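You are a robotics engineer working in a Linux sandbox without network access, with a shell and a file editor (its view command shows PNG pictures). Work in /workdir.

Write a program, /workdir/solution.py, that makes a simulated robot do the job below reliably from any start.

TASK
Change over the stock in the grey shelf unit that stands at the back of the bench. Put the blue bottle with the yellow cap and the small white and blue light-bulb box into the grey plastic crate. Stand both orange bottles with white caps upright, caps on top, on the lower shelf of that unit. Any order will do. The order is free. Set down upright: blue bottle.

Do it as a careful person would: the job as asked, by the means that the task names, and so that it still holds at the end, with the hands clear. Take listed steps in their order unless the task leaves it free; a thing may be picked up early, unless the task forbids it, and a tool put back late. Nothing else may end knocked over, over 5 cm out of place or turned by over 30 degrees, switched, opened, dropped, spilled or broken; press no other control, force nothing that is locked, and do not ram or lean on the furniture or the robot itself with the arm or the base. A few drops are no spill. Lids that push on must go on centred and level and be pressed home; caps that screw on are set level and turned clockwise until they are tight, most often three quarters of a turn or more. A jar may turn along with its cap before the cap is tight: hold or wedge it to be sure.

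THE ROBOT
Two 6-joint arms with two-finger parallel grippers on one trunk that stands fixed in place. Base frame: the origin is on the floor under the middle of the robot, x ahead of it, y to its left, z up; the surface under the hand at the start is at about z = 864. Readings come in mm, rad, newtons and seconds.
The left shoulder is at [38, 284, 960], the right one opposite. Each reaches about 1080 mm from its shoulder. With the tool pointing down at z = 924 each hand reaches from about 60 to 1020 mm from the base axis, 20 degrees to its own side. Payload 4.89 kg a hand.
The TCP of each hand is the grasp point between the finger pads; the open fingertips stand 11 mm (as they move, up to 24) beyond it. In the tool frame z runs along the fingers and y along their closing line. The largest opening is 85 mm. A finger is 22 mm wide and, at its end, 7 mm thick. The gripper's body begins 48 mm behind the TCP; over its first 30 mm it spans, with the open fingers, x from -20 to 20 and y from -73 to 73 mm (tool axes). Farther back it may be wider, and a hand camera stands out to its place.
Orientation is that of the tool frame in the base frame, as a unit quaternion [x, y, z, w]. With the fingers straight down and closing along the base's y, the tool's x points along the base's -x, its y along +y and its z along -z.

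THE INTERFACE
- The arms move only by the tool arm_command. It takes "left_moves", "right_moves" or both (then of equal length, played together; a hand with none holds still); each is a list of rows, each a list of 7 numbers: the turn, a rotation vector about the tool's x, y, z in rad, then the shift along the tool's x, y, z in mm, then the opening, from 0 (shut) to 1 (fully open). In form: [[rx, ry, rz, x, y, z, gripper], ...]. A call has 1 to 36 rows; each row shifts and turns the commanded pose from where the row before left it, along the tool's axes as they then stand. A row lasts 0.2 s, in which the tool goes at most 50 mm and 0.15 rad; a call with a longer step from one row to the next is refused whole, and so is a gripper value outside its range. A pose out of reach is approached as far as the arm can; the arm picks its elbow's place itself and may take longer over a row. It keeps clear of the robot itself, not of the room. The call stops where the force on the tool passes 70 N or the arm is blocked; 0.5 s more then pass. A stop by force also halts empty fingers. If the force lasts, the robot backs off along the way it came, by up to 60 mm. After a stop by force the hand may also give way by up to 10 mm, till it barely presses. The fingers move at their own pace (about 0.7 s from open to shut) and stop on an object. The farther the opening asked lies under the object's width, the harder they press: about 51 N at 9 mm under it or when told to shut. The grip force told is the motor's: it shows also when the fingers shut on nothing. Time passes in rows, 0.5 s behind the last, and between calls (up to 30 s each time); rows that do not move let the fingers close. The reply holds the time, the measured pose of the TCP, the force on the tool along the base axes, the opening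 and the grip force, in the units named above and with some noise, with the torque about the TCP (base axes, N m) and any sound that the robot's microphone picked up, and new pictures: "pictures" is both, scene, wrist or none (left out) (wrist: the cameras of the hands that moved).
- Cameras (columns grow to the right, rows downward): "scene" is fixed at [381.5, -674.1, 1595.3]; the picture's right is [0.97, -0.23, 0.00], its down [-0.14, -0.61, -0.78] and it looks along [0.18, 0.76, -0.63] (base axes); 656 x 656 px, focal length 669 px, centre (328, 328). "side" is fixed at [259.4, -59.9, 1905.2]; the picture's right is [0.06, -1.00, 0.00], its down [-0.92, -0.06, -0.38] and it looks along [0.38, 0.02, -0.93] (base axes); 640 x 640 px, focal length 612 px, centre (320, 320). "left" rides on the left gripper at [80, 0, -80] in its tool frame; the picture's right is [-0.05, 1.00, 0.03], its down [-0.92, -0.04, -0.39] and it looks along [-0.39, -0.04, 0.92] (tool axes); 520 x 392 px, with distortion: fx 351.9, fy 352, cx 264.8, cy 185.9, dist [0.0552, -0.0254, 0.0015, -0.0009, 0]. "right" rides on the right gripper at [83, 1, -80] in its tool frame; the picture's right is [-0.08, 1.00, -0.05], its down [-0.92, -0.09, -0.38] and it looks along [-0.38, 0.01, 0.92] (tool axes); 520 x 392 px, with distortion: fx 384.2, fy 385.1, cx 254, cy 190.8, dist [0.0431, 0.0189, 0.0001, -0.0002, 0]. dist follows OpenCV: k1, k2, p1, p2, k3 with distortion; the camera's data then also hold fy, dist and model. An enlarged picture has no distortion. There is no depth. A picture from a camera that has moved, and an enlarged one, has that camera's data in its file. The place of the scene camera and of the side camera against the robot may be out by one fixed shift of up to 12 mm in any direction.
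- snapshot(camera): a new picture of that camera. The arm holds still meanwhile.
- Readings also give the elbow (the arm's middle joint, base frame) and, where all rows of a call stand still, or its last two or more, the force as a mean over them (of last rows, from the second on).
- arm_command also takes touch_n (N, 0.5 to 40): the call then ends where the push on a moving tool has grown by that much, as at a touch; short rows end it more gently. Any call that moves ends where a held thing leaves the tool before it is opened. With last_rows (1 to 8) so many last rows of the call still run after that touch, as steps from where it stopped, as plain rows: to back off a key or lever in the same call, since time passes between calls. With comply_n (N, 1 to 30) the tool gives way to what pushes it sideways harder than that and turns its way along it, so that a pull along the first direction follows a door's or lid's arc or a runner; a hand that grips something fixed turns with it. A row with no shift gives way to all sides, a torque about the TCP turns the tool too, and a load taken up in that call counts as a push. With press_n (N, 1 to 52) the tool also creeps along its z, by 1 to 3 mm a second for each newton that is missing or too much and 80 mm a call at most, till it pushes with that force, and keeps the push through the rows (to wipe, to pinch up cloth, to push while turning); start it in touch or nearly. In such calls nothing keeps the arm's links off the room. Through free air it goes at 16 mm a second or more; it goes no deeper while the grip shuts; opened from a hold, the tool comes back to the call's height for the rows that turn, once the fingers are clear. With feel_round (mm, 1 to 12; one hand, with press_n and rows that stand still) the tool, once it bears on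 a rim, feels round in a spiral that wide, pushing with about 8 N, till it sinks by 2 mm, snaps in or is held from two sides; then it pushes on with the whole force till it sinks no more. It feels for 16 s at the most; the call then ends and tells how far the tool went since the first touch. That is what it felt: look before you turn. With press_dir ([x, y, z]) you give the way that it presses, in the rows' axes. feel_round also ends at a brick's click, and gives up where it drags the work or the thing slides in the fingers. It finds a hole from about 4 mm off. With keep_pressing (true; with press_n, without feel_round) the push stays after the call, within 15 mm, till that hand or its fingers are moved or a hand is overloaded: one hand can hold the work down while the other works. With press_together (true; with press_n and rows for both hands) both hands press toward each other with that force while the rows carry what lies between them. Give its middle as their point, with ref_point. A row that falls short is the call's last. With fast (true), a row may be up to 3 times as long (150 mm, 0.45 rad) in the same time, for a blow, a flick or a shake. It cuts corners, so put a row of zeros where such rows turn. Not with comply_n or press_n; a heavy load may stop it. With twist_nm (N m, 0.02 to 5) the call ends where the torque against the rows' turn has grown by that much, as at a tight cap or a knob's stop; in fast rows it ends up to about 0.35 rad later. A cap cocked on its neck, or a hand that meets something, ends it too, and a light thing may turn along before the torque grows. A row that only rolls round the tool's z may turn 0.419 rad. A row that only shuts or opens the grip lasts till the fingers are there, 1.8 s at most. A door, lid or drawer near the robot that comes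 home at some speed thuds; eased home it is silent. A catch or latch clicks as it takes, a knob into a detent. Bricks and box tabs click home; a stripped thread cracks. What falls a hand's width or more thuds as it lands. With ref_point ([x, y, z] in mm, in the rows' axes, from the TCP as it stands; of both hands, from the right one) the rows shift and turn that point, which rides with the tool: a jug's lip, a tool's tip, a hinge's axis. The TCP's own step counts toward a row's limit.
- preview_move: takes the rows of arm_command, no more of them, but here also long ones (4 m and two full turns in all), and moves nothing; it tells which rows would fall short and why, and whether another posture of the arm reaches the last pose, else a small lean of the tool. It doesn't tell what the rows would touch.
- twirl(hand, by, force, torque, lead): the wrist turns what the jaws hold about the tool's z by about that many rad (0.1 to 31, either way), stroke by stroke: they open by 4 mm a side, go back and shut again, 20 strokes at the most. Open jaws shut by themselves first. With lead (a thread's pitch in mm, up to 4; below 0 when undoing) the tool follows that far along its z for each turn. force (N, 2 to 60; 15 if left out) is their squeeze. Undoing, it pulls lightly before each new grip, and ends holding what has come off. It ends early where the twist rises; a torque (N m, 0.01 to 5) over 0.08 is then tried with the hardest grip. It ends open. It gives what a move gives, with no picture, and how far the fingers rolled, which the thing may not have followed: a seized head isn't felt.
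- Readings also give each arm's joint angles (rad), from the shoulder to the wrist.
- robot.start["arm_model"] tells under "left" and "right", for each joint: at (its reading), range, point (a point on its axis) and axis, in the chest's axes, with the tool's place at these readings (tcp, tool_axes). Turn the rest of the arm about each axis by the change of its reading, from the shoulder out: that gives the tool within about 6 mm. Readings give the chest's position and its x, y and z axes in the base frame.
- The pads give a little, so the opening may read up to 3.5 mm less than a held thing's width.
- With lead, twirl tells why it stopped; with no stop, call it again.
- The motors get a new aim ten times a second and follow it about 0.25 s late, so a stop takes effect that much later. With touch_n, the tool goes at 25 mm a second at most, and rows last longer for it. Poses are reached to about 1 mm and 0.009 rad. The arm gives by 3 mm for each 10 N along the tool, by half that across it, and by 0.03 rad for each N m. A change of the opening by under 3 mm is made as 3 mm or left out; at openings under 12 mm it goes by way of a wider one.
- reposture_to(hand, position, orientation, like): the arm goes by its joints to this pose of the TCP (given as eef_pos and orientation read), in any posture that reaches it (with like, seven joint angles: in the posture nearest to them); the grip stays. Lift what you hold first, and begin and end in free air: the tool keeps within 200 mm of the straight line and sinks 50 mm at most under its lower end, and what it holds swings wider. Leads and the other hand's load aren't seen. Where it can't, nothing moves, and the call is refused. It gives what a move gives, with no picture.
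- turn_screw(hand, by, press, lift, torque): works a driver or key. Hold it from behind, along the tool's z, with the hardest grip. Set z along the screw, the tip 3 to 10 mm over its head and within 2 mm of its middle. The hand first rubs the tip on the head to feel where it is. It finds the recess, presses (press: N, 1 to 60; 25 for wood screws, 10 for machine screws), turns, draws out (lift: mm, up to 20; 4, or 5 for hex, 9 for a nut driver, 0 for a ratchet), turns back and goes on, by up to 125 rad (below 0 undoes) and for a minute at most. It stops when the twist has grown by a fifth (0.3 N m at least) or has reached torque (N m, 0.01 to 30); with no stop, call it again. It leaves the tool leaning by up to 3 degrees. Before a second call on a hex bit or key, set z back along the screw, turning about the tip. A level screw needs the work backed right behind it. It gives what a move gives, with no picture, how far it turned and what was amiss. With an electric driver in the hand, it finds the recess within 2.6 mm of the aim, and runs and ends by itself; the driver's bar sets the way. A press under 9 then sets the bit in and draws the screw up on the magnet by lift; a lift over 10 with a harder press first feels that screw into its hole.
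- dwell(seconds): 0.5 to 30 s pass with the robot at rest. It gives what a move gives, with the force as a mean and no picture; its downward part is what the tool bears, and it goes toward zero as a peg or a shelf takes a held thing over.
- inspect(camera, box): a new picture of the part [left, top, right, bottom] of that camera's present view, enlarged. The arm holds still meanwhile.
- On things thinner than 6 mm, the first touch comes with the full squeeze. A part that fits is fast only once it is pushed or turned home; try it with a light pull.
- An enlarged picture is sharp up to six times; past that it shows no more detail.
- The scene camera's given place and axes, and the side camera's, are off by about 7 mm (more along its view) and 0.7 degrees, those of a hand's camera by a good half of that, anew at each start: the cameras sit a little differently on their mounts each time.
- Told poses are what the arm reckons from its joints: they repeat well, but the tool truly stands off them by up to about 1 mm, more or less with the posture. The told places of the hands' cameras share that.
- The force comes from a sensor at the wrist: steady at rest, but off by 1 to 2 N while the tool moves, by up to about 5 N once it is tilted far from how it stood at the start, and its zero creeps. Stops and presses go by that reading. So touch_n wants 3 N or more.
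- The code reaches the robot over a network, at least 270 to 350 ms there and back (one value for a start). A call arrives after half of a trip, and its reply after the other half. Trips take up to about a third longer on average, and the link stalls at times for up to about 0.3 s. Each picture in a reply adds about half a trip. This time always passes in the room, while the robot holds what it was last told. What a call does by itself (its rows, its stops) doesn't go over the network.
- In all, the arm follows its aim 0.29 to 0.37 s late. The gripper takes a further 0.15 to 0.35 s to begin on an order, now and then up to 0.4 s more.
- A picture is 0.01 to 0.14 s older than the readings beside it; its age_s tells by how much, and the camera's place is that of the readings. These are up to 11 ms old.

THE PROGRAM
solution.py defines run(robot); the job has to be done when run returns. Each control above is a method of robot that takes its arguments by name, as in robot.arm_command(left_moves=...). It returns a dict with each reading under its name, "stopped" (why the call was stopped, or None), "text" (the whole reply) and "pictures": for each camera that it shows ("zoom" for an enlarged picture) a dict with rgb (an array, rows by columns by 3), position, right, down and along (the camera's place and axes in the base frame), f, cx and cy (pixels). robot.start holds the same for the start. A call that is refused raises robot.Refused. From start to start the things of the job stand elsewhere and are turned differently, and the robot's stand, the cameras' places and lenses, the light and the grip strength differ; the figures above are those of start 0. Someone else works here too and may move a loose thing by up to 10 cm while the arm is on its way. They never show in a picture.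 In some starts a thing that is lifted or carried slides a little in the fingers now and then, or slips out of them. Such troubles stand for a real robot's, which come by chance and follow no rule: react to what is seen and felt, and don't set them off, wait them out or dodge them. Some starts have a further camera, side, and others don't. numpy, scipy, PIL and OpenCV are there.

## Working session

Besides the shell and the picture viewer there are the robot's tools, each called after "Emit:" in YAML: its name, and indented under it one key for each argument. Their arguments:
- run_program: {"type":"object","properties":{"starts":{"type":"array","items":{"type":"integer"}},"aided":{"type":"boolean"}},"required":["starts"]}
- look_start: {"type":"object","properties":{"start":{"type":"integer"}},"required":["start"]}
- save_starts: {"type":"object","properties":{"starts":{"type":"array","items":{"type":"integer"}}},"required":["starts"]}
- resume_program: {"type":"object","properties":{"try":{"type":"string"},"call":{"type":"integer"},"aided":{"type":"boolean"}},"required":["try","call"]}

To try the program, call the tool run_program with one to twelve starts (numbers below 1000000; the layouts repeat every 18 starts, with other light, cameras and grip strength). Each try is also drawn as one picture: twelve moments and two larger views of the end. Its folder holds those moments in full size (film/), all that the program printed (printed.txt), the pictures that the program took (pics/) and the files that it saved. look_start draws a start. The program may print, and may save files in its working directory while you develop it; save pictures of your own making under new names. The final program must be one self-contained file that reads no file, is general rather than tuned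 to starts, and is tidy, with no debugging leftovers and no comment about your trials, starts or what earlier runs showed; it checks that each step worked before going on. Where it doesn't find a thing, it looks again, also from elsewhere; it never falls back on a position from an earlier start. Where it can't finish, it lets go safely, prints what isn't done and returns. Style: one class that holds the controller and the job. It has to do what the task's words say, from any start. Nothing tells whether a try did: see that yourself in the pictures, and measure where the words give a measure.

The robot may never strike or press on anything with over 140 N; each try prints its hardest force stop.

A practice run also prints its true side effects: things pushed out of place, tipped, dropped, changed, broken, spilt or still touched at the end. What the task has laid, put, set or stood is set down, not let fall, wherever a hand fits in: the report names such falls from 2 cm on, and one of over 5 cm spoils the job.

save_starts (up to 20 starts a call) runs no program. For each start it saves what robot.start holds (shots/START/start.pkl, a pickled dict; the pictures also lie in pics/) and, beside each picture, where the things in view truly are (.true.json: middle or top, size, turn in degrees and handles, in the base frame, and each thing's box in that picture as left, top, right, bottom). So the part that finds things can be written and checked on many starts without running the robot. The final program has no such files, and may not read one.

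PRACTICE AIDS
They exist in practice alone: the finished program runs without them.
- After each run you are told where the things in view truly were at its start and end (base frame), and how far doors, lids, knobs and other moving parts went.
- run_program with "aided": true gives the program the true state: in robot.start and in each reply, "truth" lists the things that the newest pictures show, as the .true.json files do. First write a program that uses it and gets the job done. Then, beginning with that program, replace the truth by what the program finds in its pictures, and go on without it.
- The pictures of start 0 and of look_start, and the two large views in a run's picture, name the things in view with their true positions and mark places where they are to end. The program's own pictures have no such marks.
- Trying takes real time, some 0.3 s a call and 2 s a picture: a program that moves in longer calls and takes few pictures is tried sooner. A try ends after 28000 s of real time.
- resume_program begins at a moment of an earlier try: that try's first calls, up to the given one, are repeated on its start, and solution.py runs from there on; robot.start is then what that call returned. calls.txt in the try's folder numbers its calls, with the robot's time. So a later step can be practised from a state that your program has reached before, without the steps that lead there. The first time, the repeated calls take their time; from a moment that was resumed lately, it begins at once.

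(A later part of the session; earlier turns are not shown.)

View /workdir/pics/m1.png

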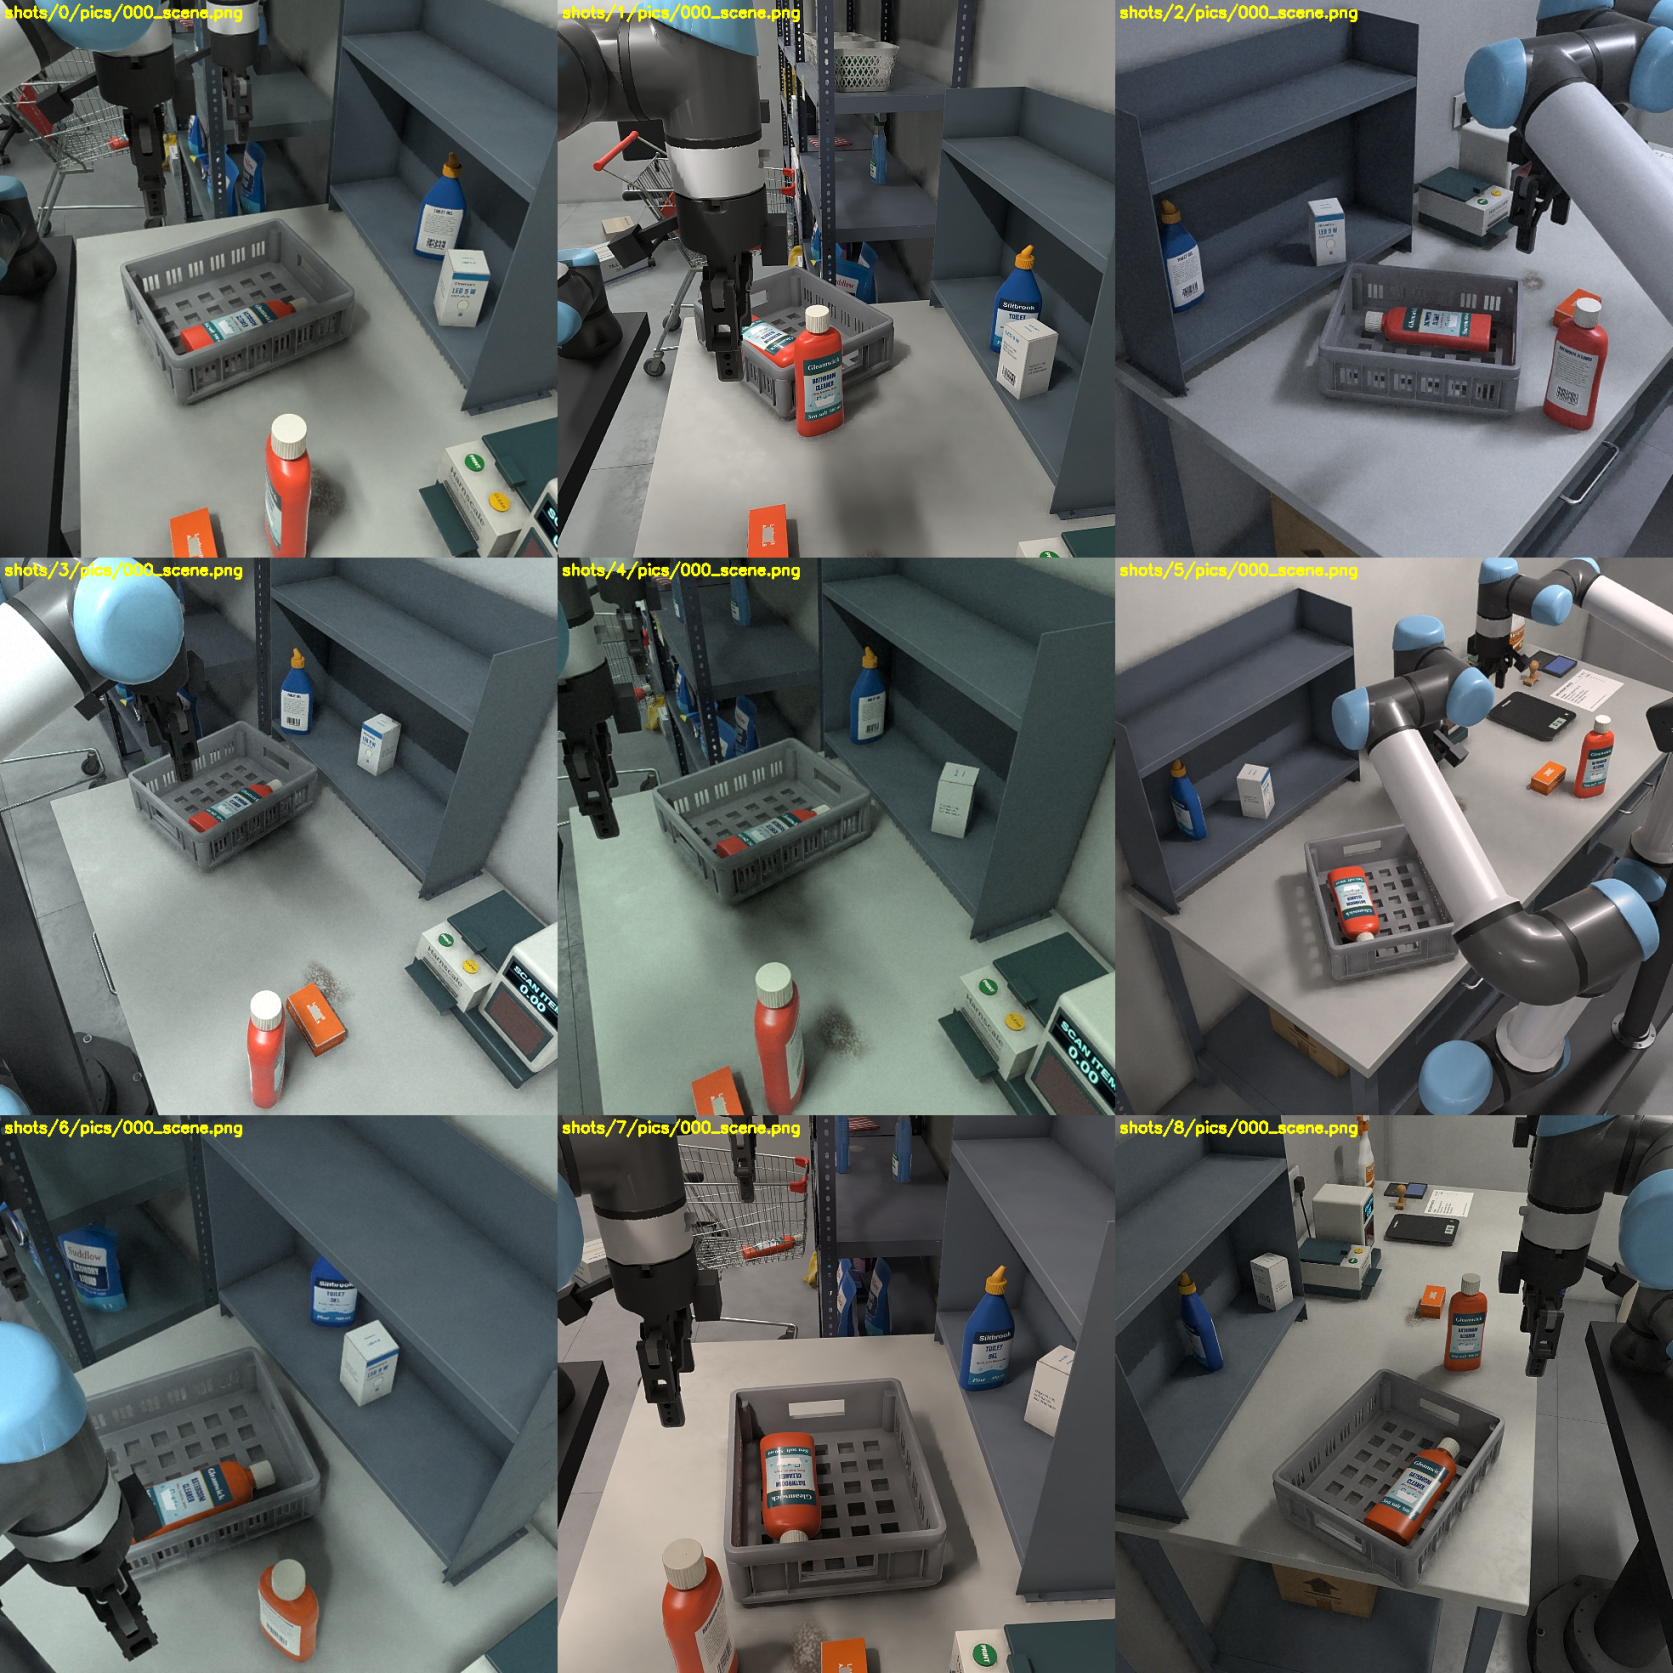

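View /workdir/pics/m2.png

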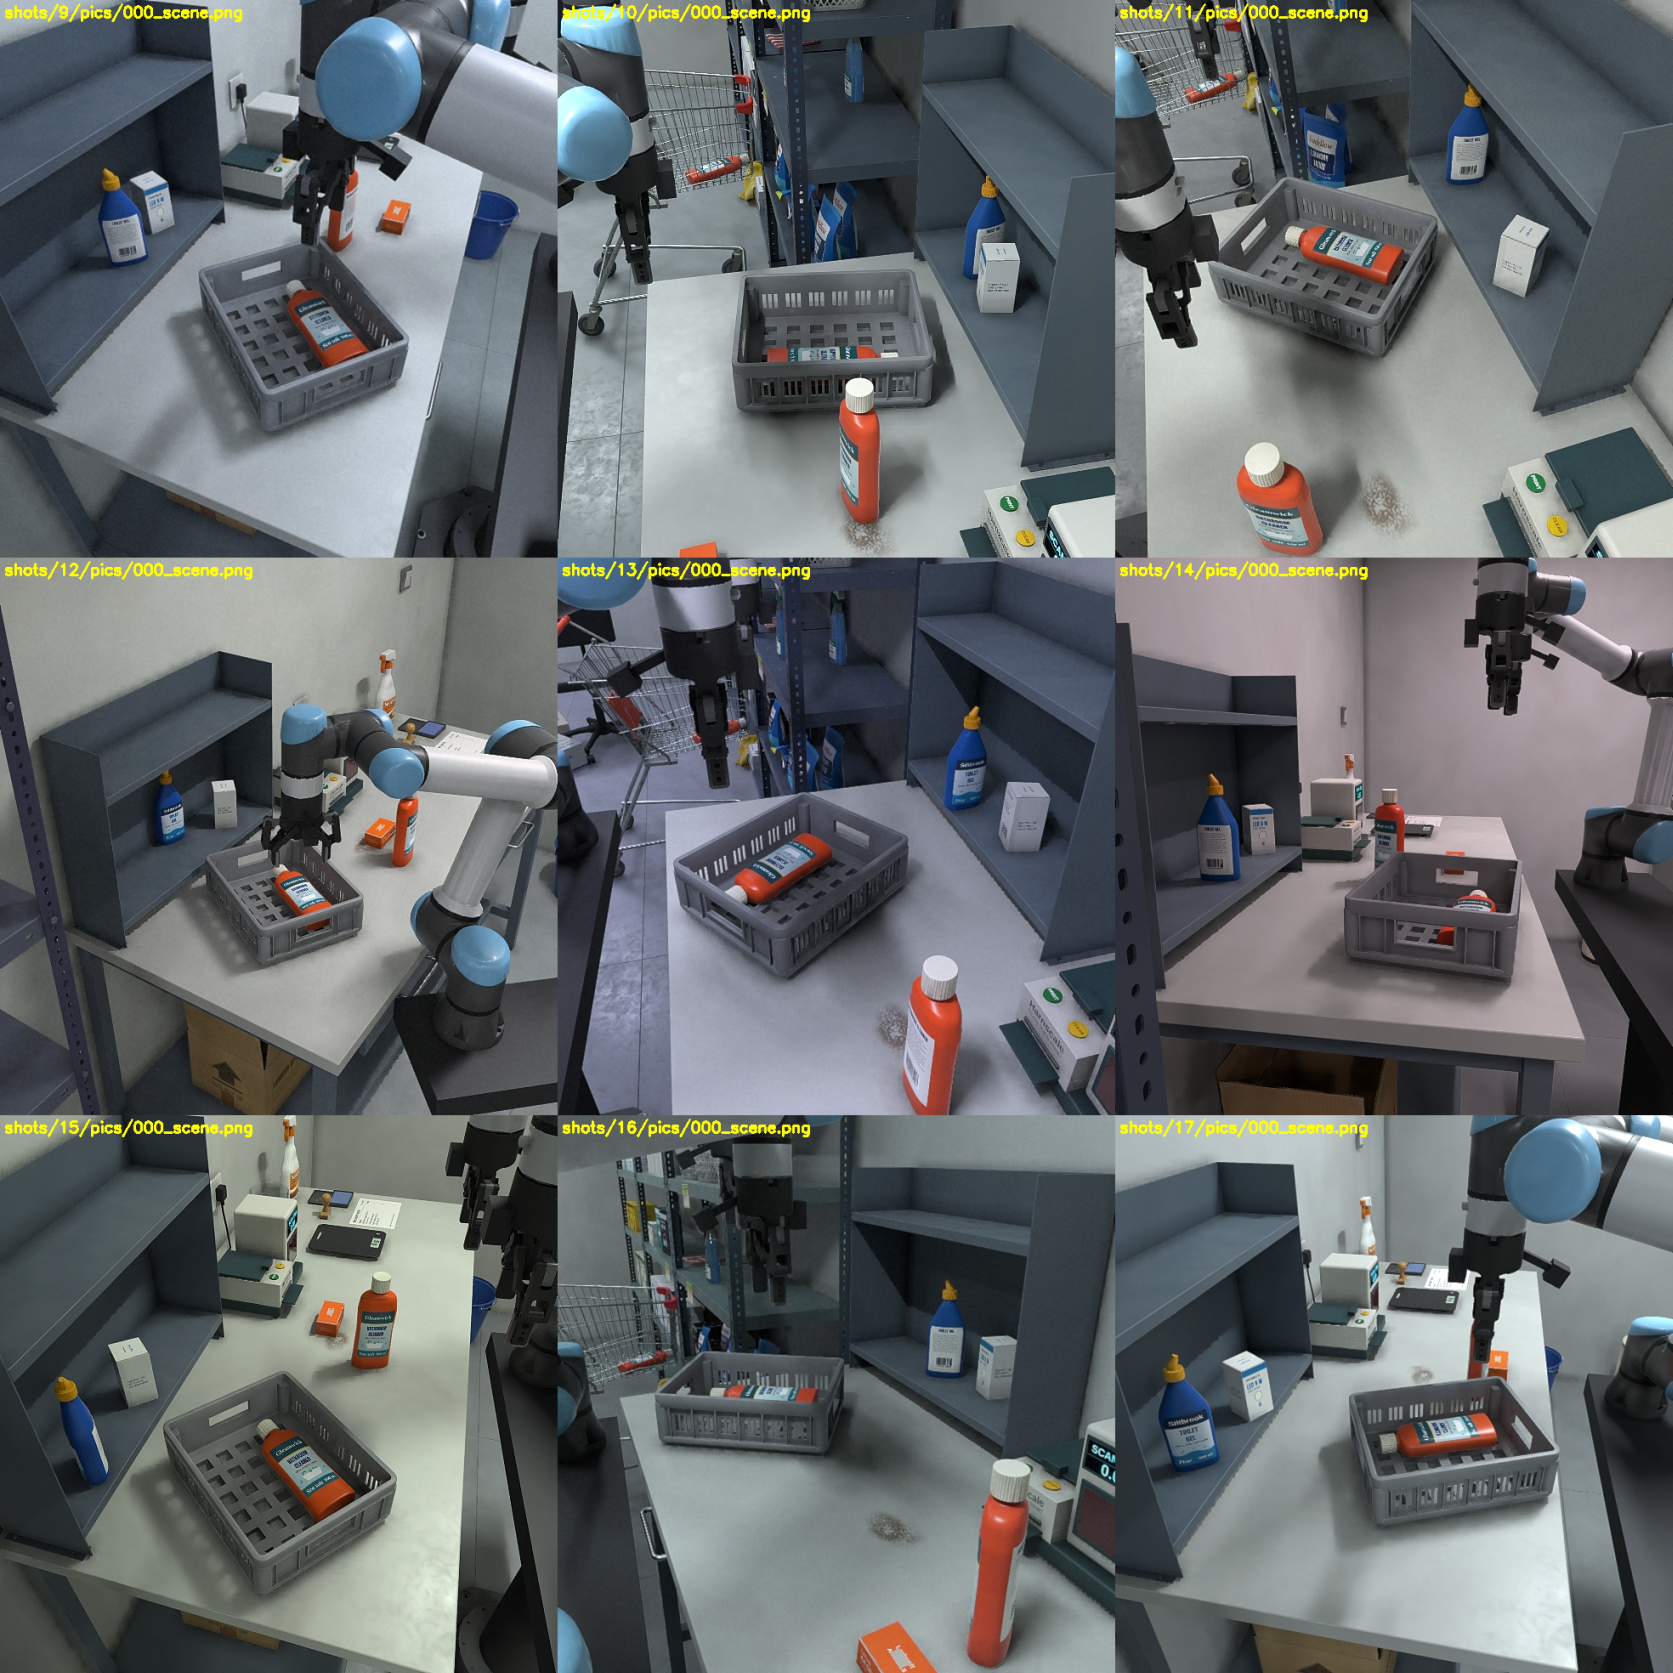

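View /workdir/pics/m3.png

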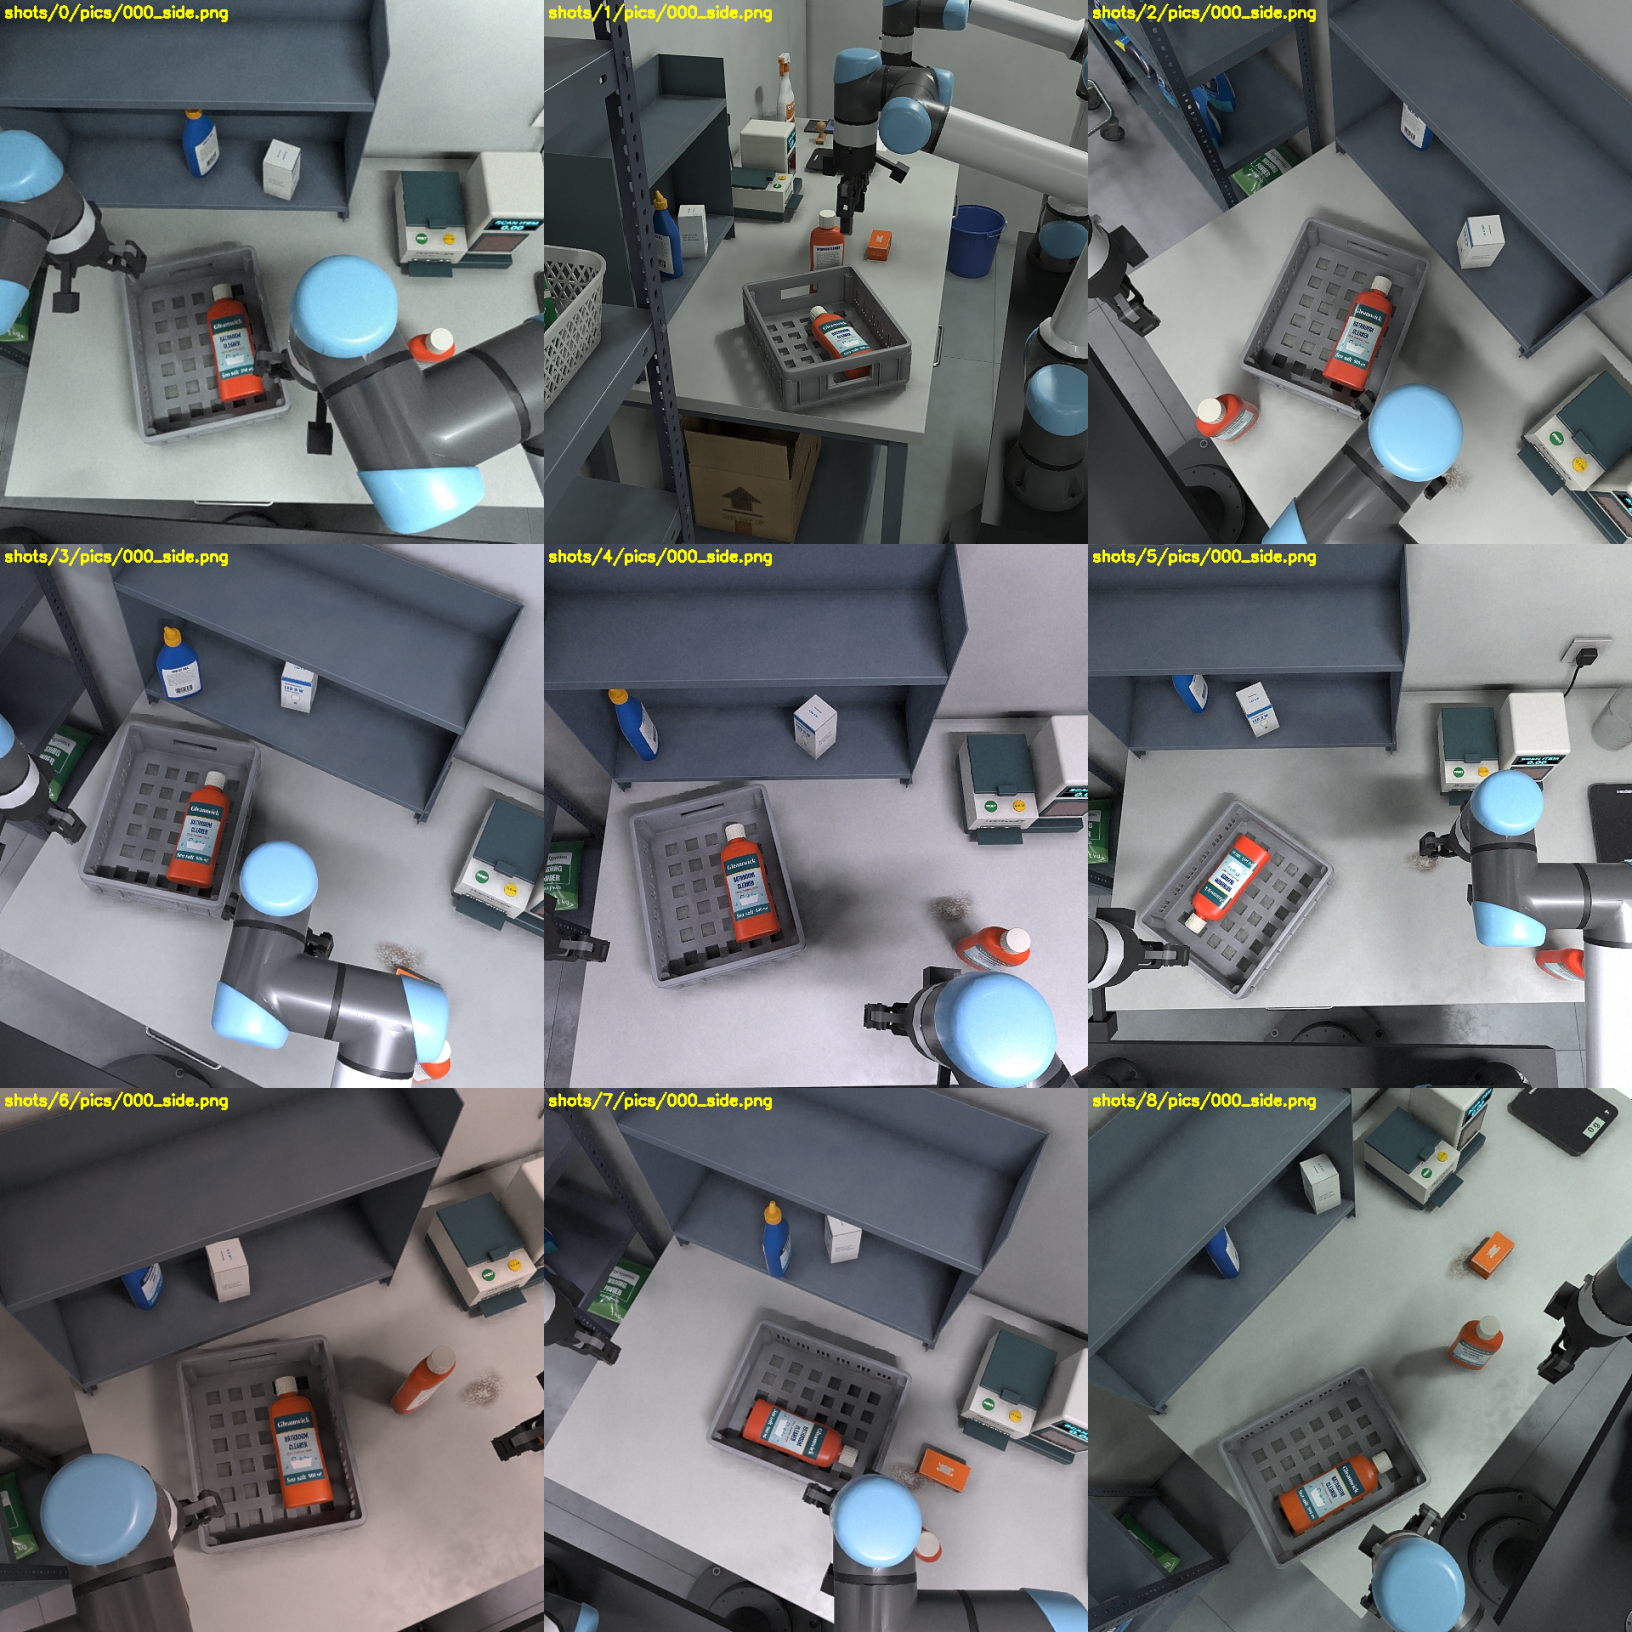

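View /workdir/pics/m4.png

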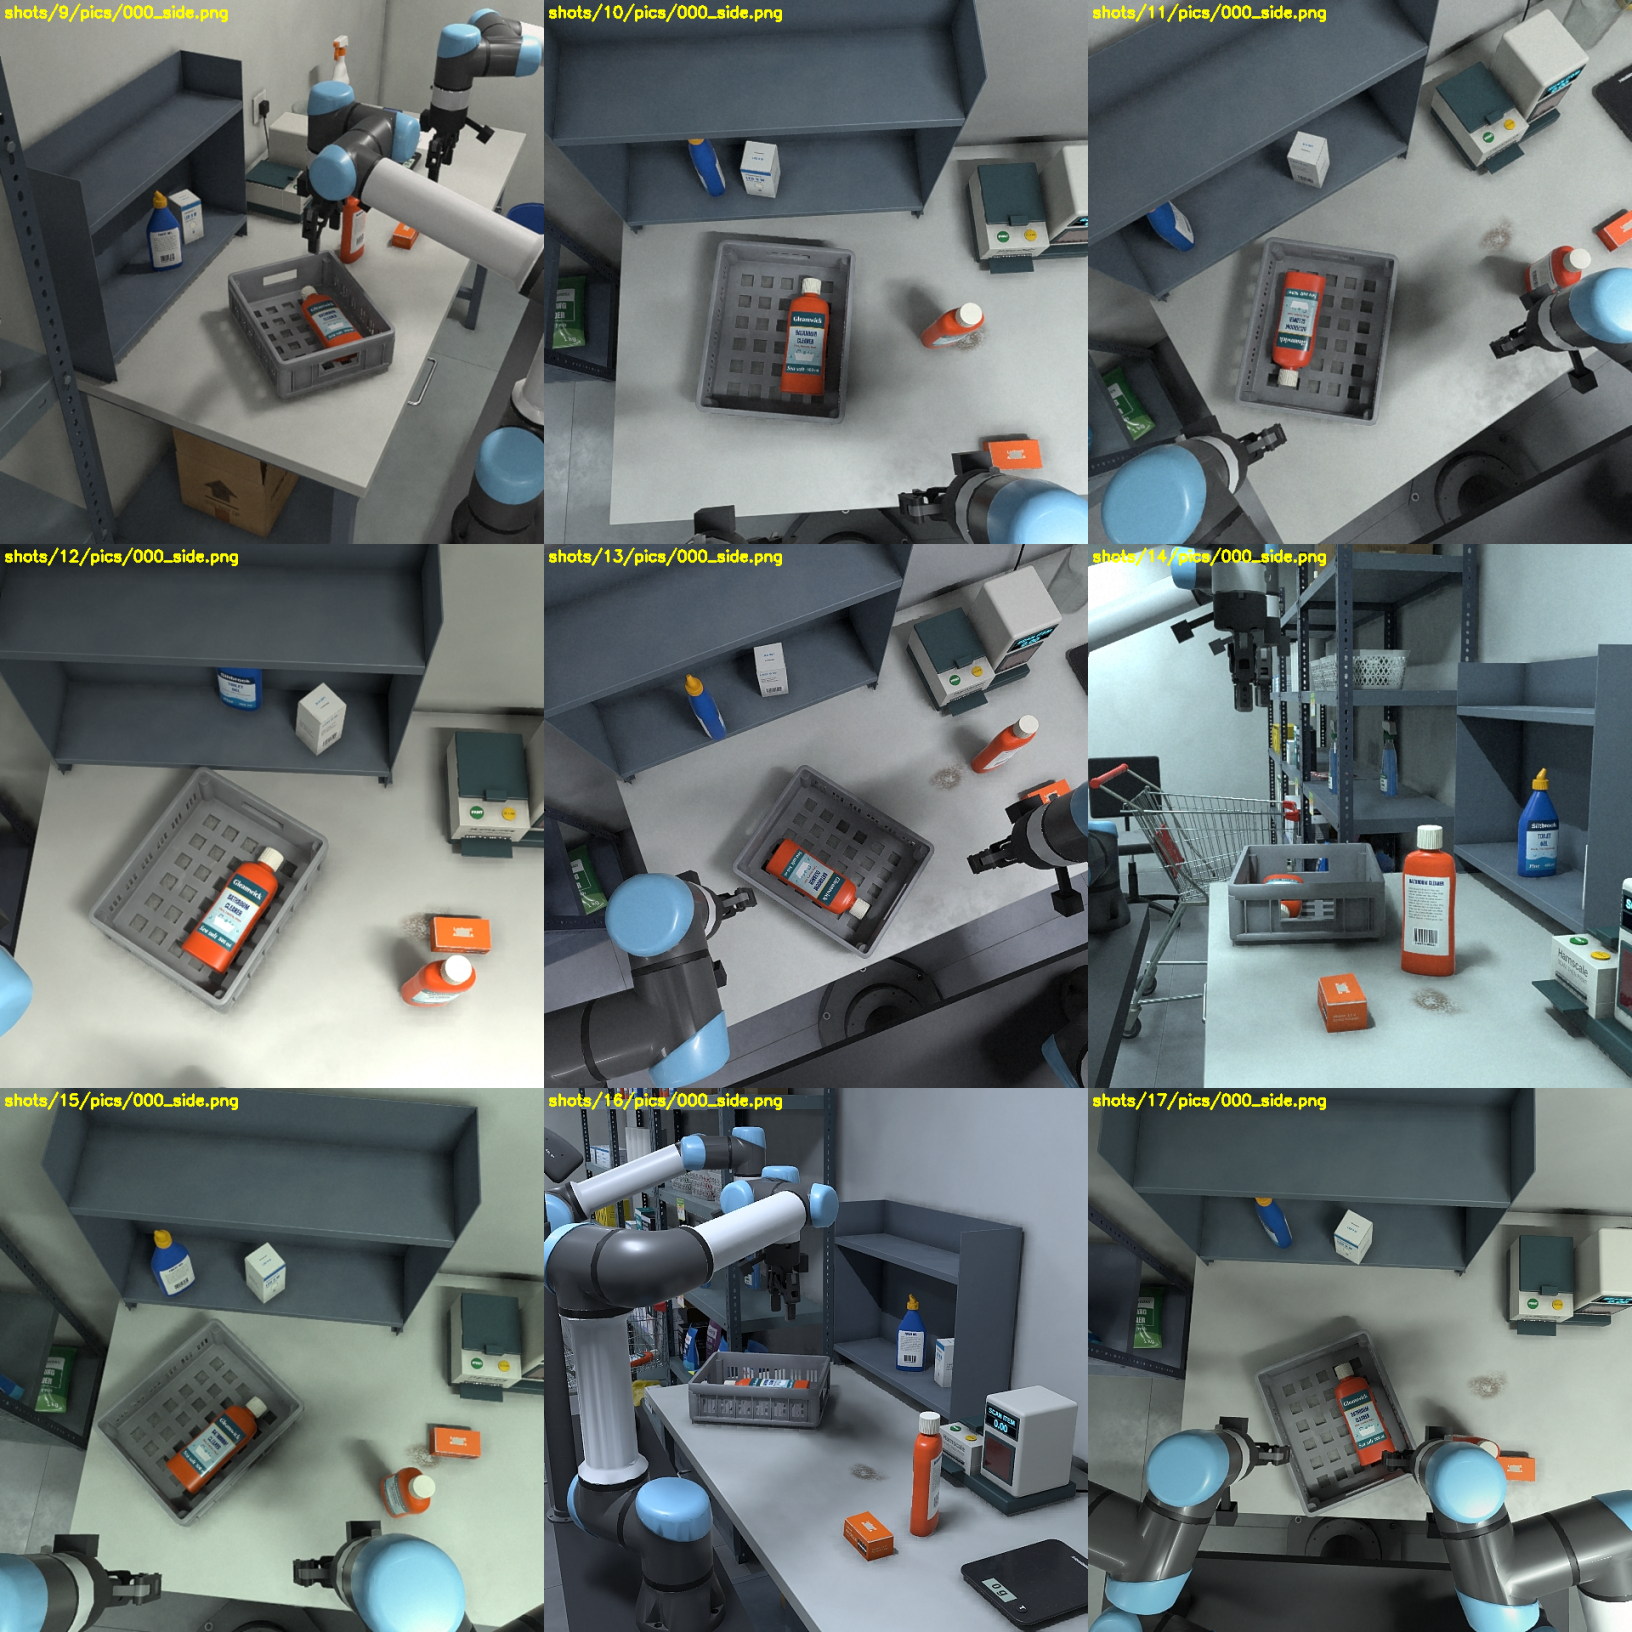

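```bash
cd /workdir; cat > dev/tr.py <<'E'
import json,glob,pickle,sys
def truth(s):
    T=[]
    for f in glob.glob(f'/workdir/shots/{s}/pics/*.true.json'):
        for t in json.load(open(f))['things']:
            t={k:v for k,v in t.items() if k!='box'}
            if t not in T: T.append(t)
    return sorted(T,key=lambda t:t['name'])
if __name__=='__main__':
  for s in sys.argv[1:]:
    d=pickle.load(open(f'/workdir/shots/{s}/start.pkl','rb'))
    print('==',s,d['left_eef_pos'],d['right_eef_pos'],d['chest position'],d['pictures']['scene']['position'],list(d['pictures']))
    for t in truth(s):
        if 'cap' in t['name']: continue
        print('  ',t['name'][:18].ljust(18),*[str([int(x) for x in t[k]] if isinstance(t[k],list) else int(t[k])).replace(' ','') for k in ('centre','top','size','yaw','tilt') if k in t])
E
python3 dev/tr.py $(seq 0 17)
```

```text
== 0 [520.9, 208.2, 1198.8] [373.0, -105.5, 1274.1] [-0.1, -0.0, 960.0] [ 381.5 -674.1 1595.3] ['scene', 'right', 'left', 'side']
   bathroom cleaner b [502,36,899] [86,45,226] -74 90
   bathroom cleaner b [479,-321,977] [86,45,226] -89 0
   battery box        [362,-328,884] [95,52,40] -87 0
   boxed bulb         [843,-43,992] [60,60,115] -17 0
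   grey tote          [487,86,919] [330,270,110] 16 0
   lower display shel [864,125,934] [580,150] -87
   toilet gel bottle  [886,128,1028] [80,45,188] 151 0
   tote               [487,86,876] [292,232] 16
== 1 [468.8, 307.0, 1236.7] [512.0, -282.4, 1230.1] [-0.2, 0.1, 960.2] [ 583.3 -738.5 1519.9] ['scene', 'right', 'left', 'side']
   bathroom cleaner b [506,228,889] [86,45,226] -137 90
   bathroom cleaner b [594,25,968] [86,45,226] 24 0
   battery box        [517,-225,875] [95,52,40] -86 0
   boxed bulb         [938,21,982] [60,60,115] 108 0
   clear key          [844,-386,956]
   grey tote          [544,242,910] [330,270,110] -54 0
   lower display shel [973,130,925] [580,150] -86
   print key          [840,-331,956]
   toilet gel bottle  [958,130,1019] [80,45,188] -18 0
   tote               [544,242,867] [292,232] -54
== 2 [365.9, 129.6, 1272.1] [510.2, -231.3, 1206.1] [0.0, -0.2, 960.1] [  21.9  923.9 1741.3] ['scene', 'right', 'left', 'side']
   bathroom cleaner b [635,-30,896] [86,45,226] -62 90
   bathroom cleaner b [337,-9,975] [86,45,226] 2 0
   battery box        [447,-269,882] [95,52,40] -92 0
   boxed bulb         [905,-59,989] [60,60,115] -125 0
   clear key          [754,-464,963]
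   grey tote          [610,16,917] [330,270,110] 28 0
   lower display shel [939,34,932] [580,150] -92
   print key          [756,-409,963]
   toilet gel bottle  [1004,225,1026] [80,45,188] 90 0
   tote               [610,16,874] [292,232] 28
== 3 [445.2, 162.7, 1251.8] [425.3, -209.7, 1264.8] [0.0, 0.1, 960.2] [ 268.5 -739.2 1639.5] ['scene', 'right', 'left', 'side']
   bathroom cleaner b [642,39,888] [86,45,226] -79 90
   bathroom cleaner b [405,-485,966] [86,45,226] 49 0
   boxed bulb         [967,-26,981] [60,60,115] -81 0
   grey tote          [631,90,908] [330,270,110] 11 0
   lower display shel [926,-39,924] [580,150] -93
   toilet gel bottle  [889,197,1017] [80,45,188] 131 0
   tote               [631,90,865] [292,232] 11
== 4 [428.8, 416.3, 1200.0] [384.6, -53.8, 1231.0] [0.1, -0.1, 960.0] [ 474.9 -574.7 1572.8] ['scene', 'right', 'left', 'side']
   bathroom cleaner b [615,238,900] [86,45,226] -69 90
   bathroom cleaner b [517,-222,979] [86,45,226] -115 0
   battery box        [431,-245,886] [95,52,40] -84 0
   boxed bulb         [918,129,993] [60,60,115] -129 0
   grey tote          [597,287,921] [330,270,110] 21 0
   lower display shel [907,240,936] [580,150] -84
   toilet gel bottle  [878,479,1030] [80,45,188] -167 0
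   tote               [597,287,878] [292,232] 21
== 5 [344.1, 179.3, 1325.0] [512.7, -282.2, 1229.9] [0.2, 0.0, 959.9] [-312.7  993.2 2138.8] ['scene', 'right', 'left', 'side']
   bathroom cleaner b [506,184,903] [86,45,226] 55 90
   bathroom cleaner b [342,-541,981] [86,45,226] -121 0
   battery box        [444,-504,888] [95,52,40] -88 0
   boxed bulb         [887,118,995] [60,60,115] -62 0
   clear key          [755,-387,970]
   grey tote          [476,142,923] [330,270,110] 145 0
   labeller roll lid  [841,-360,974]
   lower display shel [907,122,938] [580,150] -88
   price labeller     [804,-421,975] [240,215,215] -88 0
   print key          [753,-332,970]
   toilet gel bottle  [946,274,1032] [80,45,188] 177 0
   tote               [476,142,880] [292,232] 145
== 6 [497.5, 258.3, 1232.8] [438.0, -183.5, 1262.2] [-0.0, 0.1, 960.0] [ 440.4 -429.3 1816.4] ['scene', 'right', 'left', 'side']
   bathroom cleaner b [601,37,888] [86,45,226] -101 90
   bathroom cleaner b [604,-198,966] [86,45,226] 104 0
   boxed bulb         [915,44,981] [60,60,115] -5 0
   grey tote          [611,88,908] [330,270,110] -11 0
   lower display shel [908,50,923] [580,150] -90
   toilet gel bottle  [957,190,1017] [80,45,188] -37 0
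   tote               [611,88,865] [292,232] -11
== 7 [522.5, 342.6, 1235.3] [462.6, -103.3, 1180.2] [0.1, -0.1, 959.9] [ 582.7 -642.9 1555.8] ['scene', 'right', 'left', 'side']
   bathroom cleaner b [562,29,888] [86,45,226] -178 90
   bathroom cleaner b [467,-233,967] [86,45,226] -107 0
   battery box        [615,-259,874] [95,52,40] -92 0
   boxed bulb         [970,113,981] [60,60,115] -144 0
   clear key          [755,-338,955]
   grey tote          [614,31,909] [330,270,110] -88 0
   lower display shel [935,162,924] [580,150] -92
   print key          [756,-283,955]
   toilet gel bottle  [889,224,1018] [80,45,188] 10 0
   tote               [614,31,866] [292,232] -88
== 8 [452.2, 143.2, 1220.8] [419.4, -221.8, 1265.9] [-0.0, -0.2, 959.9] [ 569.4  697.7 1627.7] ['scene', 'right', 'left', 'side']
   bathroom cleaner b [586,121,885] [86,45,226] 153 90
   bathroom cleaner b [513,-264,963] [86,45,226] -169 0
   boxed bulb         [970,-376,978] [60,60,115] -29 0
   grey tote          [632,98,905] [330,270,110] -117 0
   lower display shel [1022,-113,920] [580,150] -97
   toilet gel bottle  [1050,-136,1014] [80,45,188] 139 0
   tote               [632,98,862] [292,232] -117
== 9 [502.0, 249.4, 1223.1] [382.5, -65.4, 1242.5] [-0.0, -0.1, 960.0] [ 313.   774.3 1596.4] ['scene', 'right', 'left', 'side']
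   bathroom cleaner b [541,123,896] [86,45,226] -129 90
   bathroom cleaner b [614,-182,975] [86,45,226] 82 0
   boxed bulb         [990,26,989] [60,60,115] -111 0
   grey tote          [574,163,917] [330,270,110] -39 0
   lower display shel [969,179,932] [580,150] -87
   toilet gel bottle  [962,158,1026] [80,45,188] 48 0
   tote               [574,163,874] [292,232] -39
== 10 [351.6, 164.8, 1312.8] [375.7, -97.7, 1256.9] [0.2, -0.0, 959.9] [ 445.4 -950.2 1766. ] ['scene', 'right', 'left', 'side']
   bathroom cleaner b [649,64,888] [86,45,226] -100 90
   bathroom cleaner b [629,-211,966] [86,45,226] -82 0
   battery box        [388,-307,873] [95,52,40] -92 0
   boxed bulb         [975,125,981] [60,60,115] -104 0
   lower display shel [981,103,923] [580,150] -92
   toilet gel bottle  [990,231,1017] [80,45,188] -164 0
   tote               [658,115,865] [292,232] -10
== 11 [501.6, 396.9, 1242.1] [470.9, -57.9, 1160.9] [-0.0, -0.0, 960.1] [ 621.9 -544.2 1671.7] ['scene', 'right', 'left', 'side']
   bathroom cleaner b [673,277,903] [86,45,226] 56 90
   bathroom cleaner b [540,-227,981] [86,45,226] -21 0
   boxed bulb         [958,110,995] [60,60,115] 46 0
   grey tote          [644,234,923] [330,270,110] 146 0
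   lower display shel [966,211,938] [580,150] -83
   toilet gel bottle  [948,409,1032] [80,45,188] 177 0
   tote               [644,234,880] [292,232] 146
== 12 [134.1, 783.1, 1230.6] [381.9, 68.5, 1229.5] [0.0, -0.0, 960.1] [-1032.2  1030.3  2046.3] ['scene', 'right', 'left', 'side']
   bathroom cleaner b [451,716,899] [86,45,226] -73 90
   bathroom cleaner b [603,402,977] [86,45,226] -40 0
   boxed bulb         [765,866,992] [60,60,115] 180 0
   grey tote          [436,766,919] [330,270,110] 17 0
   lower display shel [643,992,934] [580,150] -43
   toilet gel bottle  [704,1017,1028] [80,45,188] -57 0
   tote               [436,766,876] [292,232] 17
== 13 [501.7, 250.2, 1219.5] [435.0, -189.2, 1257.0] [0.2, 0.0, 960.1] [ 440.8 -803.4 1541.4] ['scene', 'right', 'left', 'side']
   bathroom cleaner b [513,71,895] [86,45,226] 126 90
   bathroom cleaner b [641,-397,973] [86,45,226] 94 0
   boxed bulb         [967,13,987] [60,60,115] 79 0
   grey tote          [543,29,915] [330,270,110] -144 0
   lower display shel [968,95,930] [580,150] -88
   toilet gel bottle  [919,172,1024] [80,45,188] 7 0
   tote               [543,29,872] [292,232] -144
== 14 [422.7, 214.9, 1280.1] [372.3, -108.7, 1279.6] [-0.0, -0.0, 960.0] [ 465.7 1048.8 1238.6] ['scene', 'right', 'left', 'side']
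   bathroom cleaner b [446,175,898] [86,45,226] 172 90
   bathroom cleaner b [645,-144,977] [86,45,226] 151 0
   battery box        [484,-268,884] [95,52,40] -90 0
   boxed bulb         [968,-109,991] [60,60,115] -138 0
   grey tote          [498,168,919] [330,270,110] -98 0
   lower display shel [967,123,934] [580,150] -90
   toilet gel bottle  [955,122,1028] [80,45,188] 3 0
   tote               [498,168,876] [292,232] -98
== 15 [353.0, 160.0, 1322.2] [364.3, -131.7, 1278.4] [0.0, -0.1, 960.0] [ 510.7  676.3 1653.3] ['scene', 'right', 'left', 'side']
   bathroom cleaner b [594,69,898] [86,45,226] -136 90
   bathroom cleaner b [481,-286,977] [86,45,226] -169 0
   boxed bulb         [930,-27,991] [60,60,115] -52 0
   toilet gel bottle  [936,165,1028] [80,45,188] 126 0
   tote               [632,105,876] [292,232] -46
== 16 [408.8, 240.2, 1272.4] [386.3, -38.1, 1201.6] [-0.0, -0.1, 959.9] [ 173.5 -840.3 1378.8] ['scene', 'right', 'left', 'side']
   bathroom cleaner b [465,316,889] [86,45,226] 60 90
   bathroom cleaner b [533,-411,967] [86,45,226] -137 0
   boxed bulb         [896,90,982] [60,60,115] -101 0
   grey tote          [439,271,909] [330,270,110] 150 0
   lower display shel [851,225,924] [580,150] -87
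   toilet gel bottle  [855,226,1018] [80,45,188] 145 0
   tote               [439,271,866] [292,232] 150
== 17 [451.4, 145.5, 1210.6] [452.0, -142.6, 1226.6] [0.1, 0.2, 959.9] [ 450.3  786.8 1523.8] ['scene', 'right', 'left', 'side']
   bathroom cleaner b [527,-36,899] [86,45,226] -65 90
   bathroom cleaner b [464,-276,978] [86,45,226] -99 0
   battery box        [417,-387,885] [95,52,40] -90 0
   boxed bulb         [904,-2,992] [60,60,115] -117 0
   grey tote          [506,12,920] [330,270,110] 25 0
   lower display shel [946,47,935] [580,150] -90
   toilet gel bottle  [928,174,1029] [80,45,188] -143 0
   tote               [506,12,877] [292,232] 25
```

Emit:
save_starts:
  starts: [18,19,20,21,22,23,24,25,26,27,28,29,30,31,32,33,34,35,48,1002]

```text
shots/18: start.pkl, pics/000_scene.true.json, pics/000_right.true.json, pics/000_left.true.json, pics/000_side.true.json
shots/19: start.pkl, pics/000_scene.true.json, pics/000_right.true.json, pics/000_left.true.json, pics/000_side.true.json
shots/20: start.pkl, pics/000_scene.true.json, pics/000_right.true.json, pics/000_left.true.json, pics/000_side.true.json
shots/21: start.pkl, pics/000_scene.true.json, pics/000_right.true.json, pics/000_left.true.json, pics/000_side.true.json
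shots/22: start.pkl, pics/000_scene.true.json, pics/000_right.true.json, pics/000_left.true.json, pics/000_side.true.json
shots/23: start.pkl, pics/000_scene.true.json, pics/000_right.true.json, pics/000_left.true.json, pics/000_side.true.json
shots/24: start.pkl, pics/000_scene.true.json, pics/000_right.true.json, pics/000_left.true.json, pics/000_side.true.json
shots/25: start.pkl, pics/000_scene.true.json, pics/000_right.true.json, pics/000_left.true.json, pics/000_side.true.json
shots/26: start.pkl, pics/000_scene.true.json, pics/000_right.true.json, pics/000_left.true.json, pics/000_side.true.json
shots/27: start.pkl, pics/000_scene.true.json, pics/000_right.true.json, pics/000_left.true.json, pics/000_side.true.json
shots/28: start.pkl, pics/000_scene.true.json, pics/000_right.true.json, pics/000_left.true.json, pics/000_side.true.json
shots/29: start.pkl, pics/000_scene.true.json, pics/000_right.true.json, pics/000_left.true.json, pics/000_side.true.json
shots/30: start.pkl, pics/000_scene.true.json, pics/000_right.true.json, pics/000_left.true.json, pics/000_side.true.json
shots/31: start.pkl, pics/000_scene.true.json, pics/000_right.true.json, pics/000_left.true.json, pics/000_side.true.json
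shots/32: start.pkl, pics/000_scene.true.json, pics/000_right.true.json, pics/000_left.true.json, pics/000_side.true.json
shots/33: start.pkl, pics/000_scene.true.json, pics/000_right.true.json, pics/000_left.true.json, pics/000_side.true.json
shots/34: start.pkl, pics/000_scene.true.json, pics/000_right.true.json, pics/000_left.true.json, pics/000_side.true.json
shots/35: start.pkl, pics/000_scene.true.json, pics/000_right.true.json, pics/000_left.true.json, pics/000_side.true.json
shots/48: start.pkl, pics/000_scene.true.json, pics/000_right.true.json, pics/000_left.true.json, pics/000_side.true.json
shots/1002: start.pkl, pics/000_scene.true.json, pics/000_right.true.json, pics/000_left.true.json, pics/000_side.true.json
```

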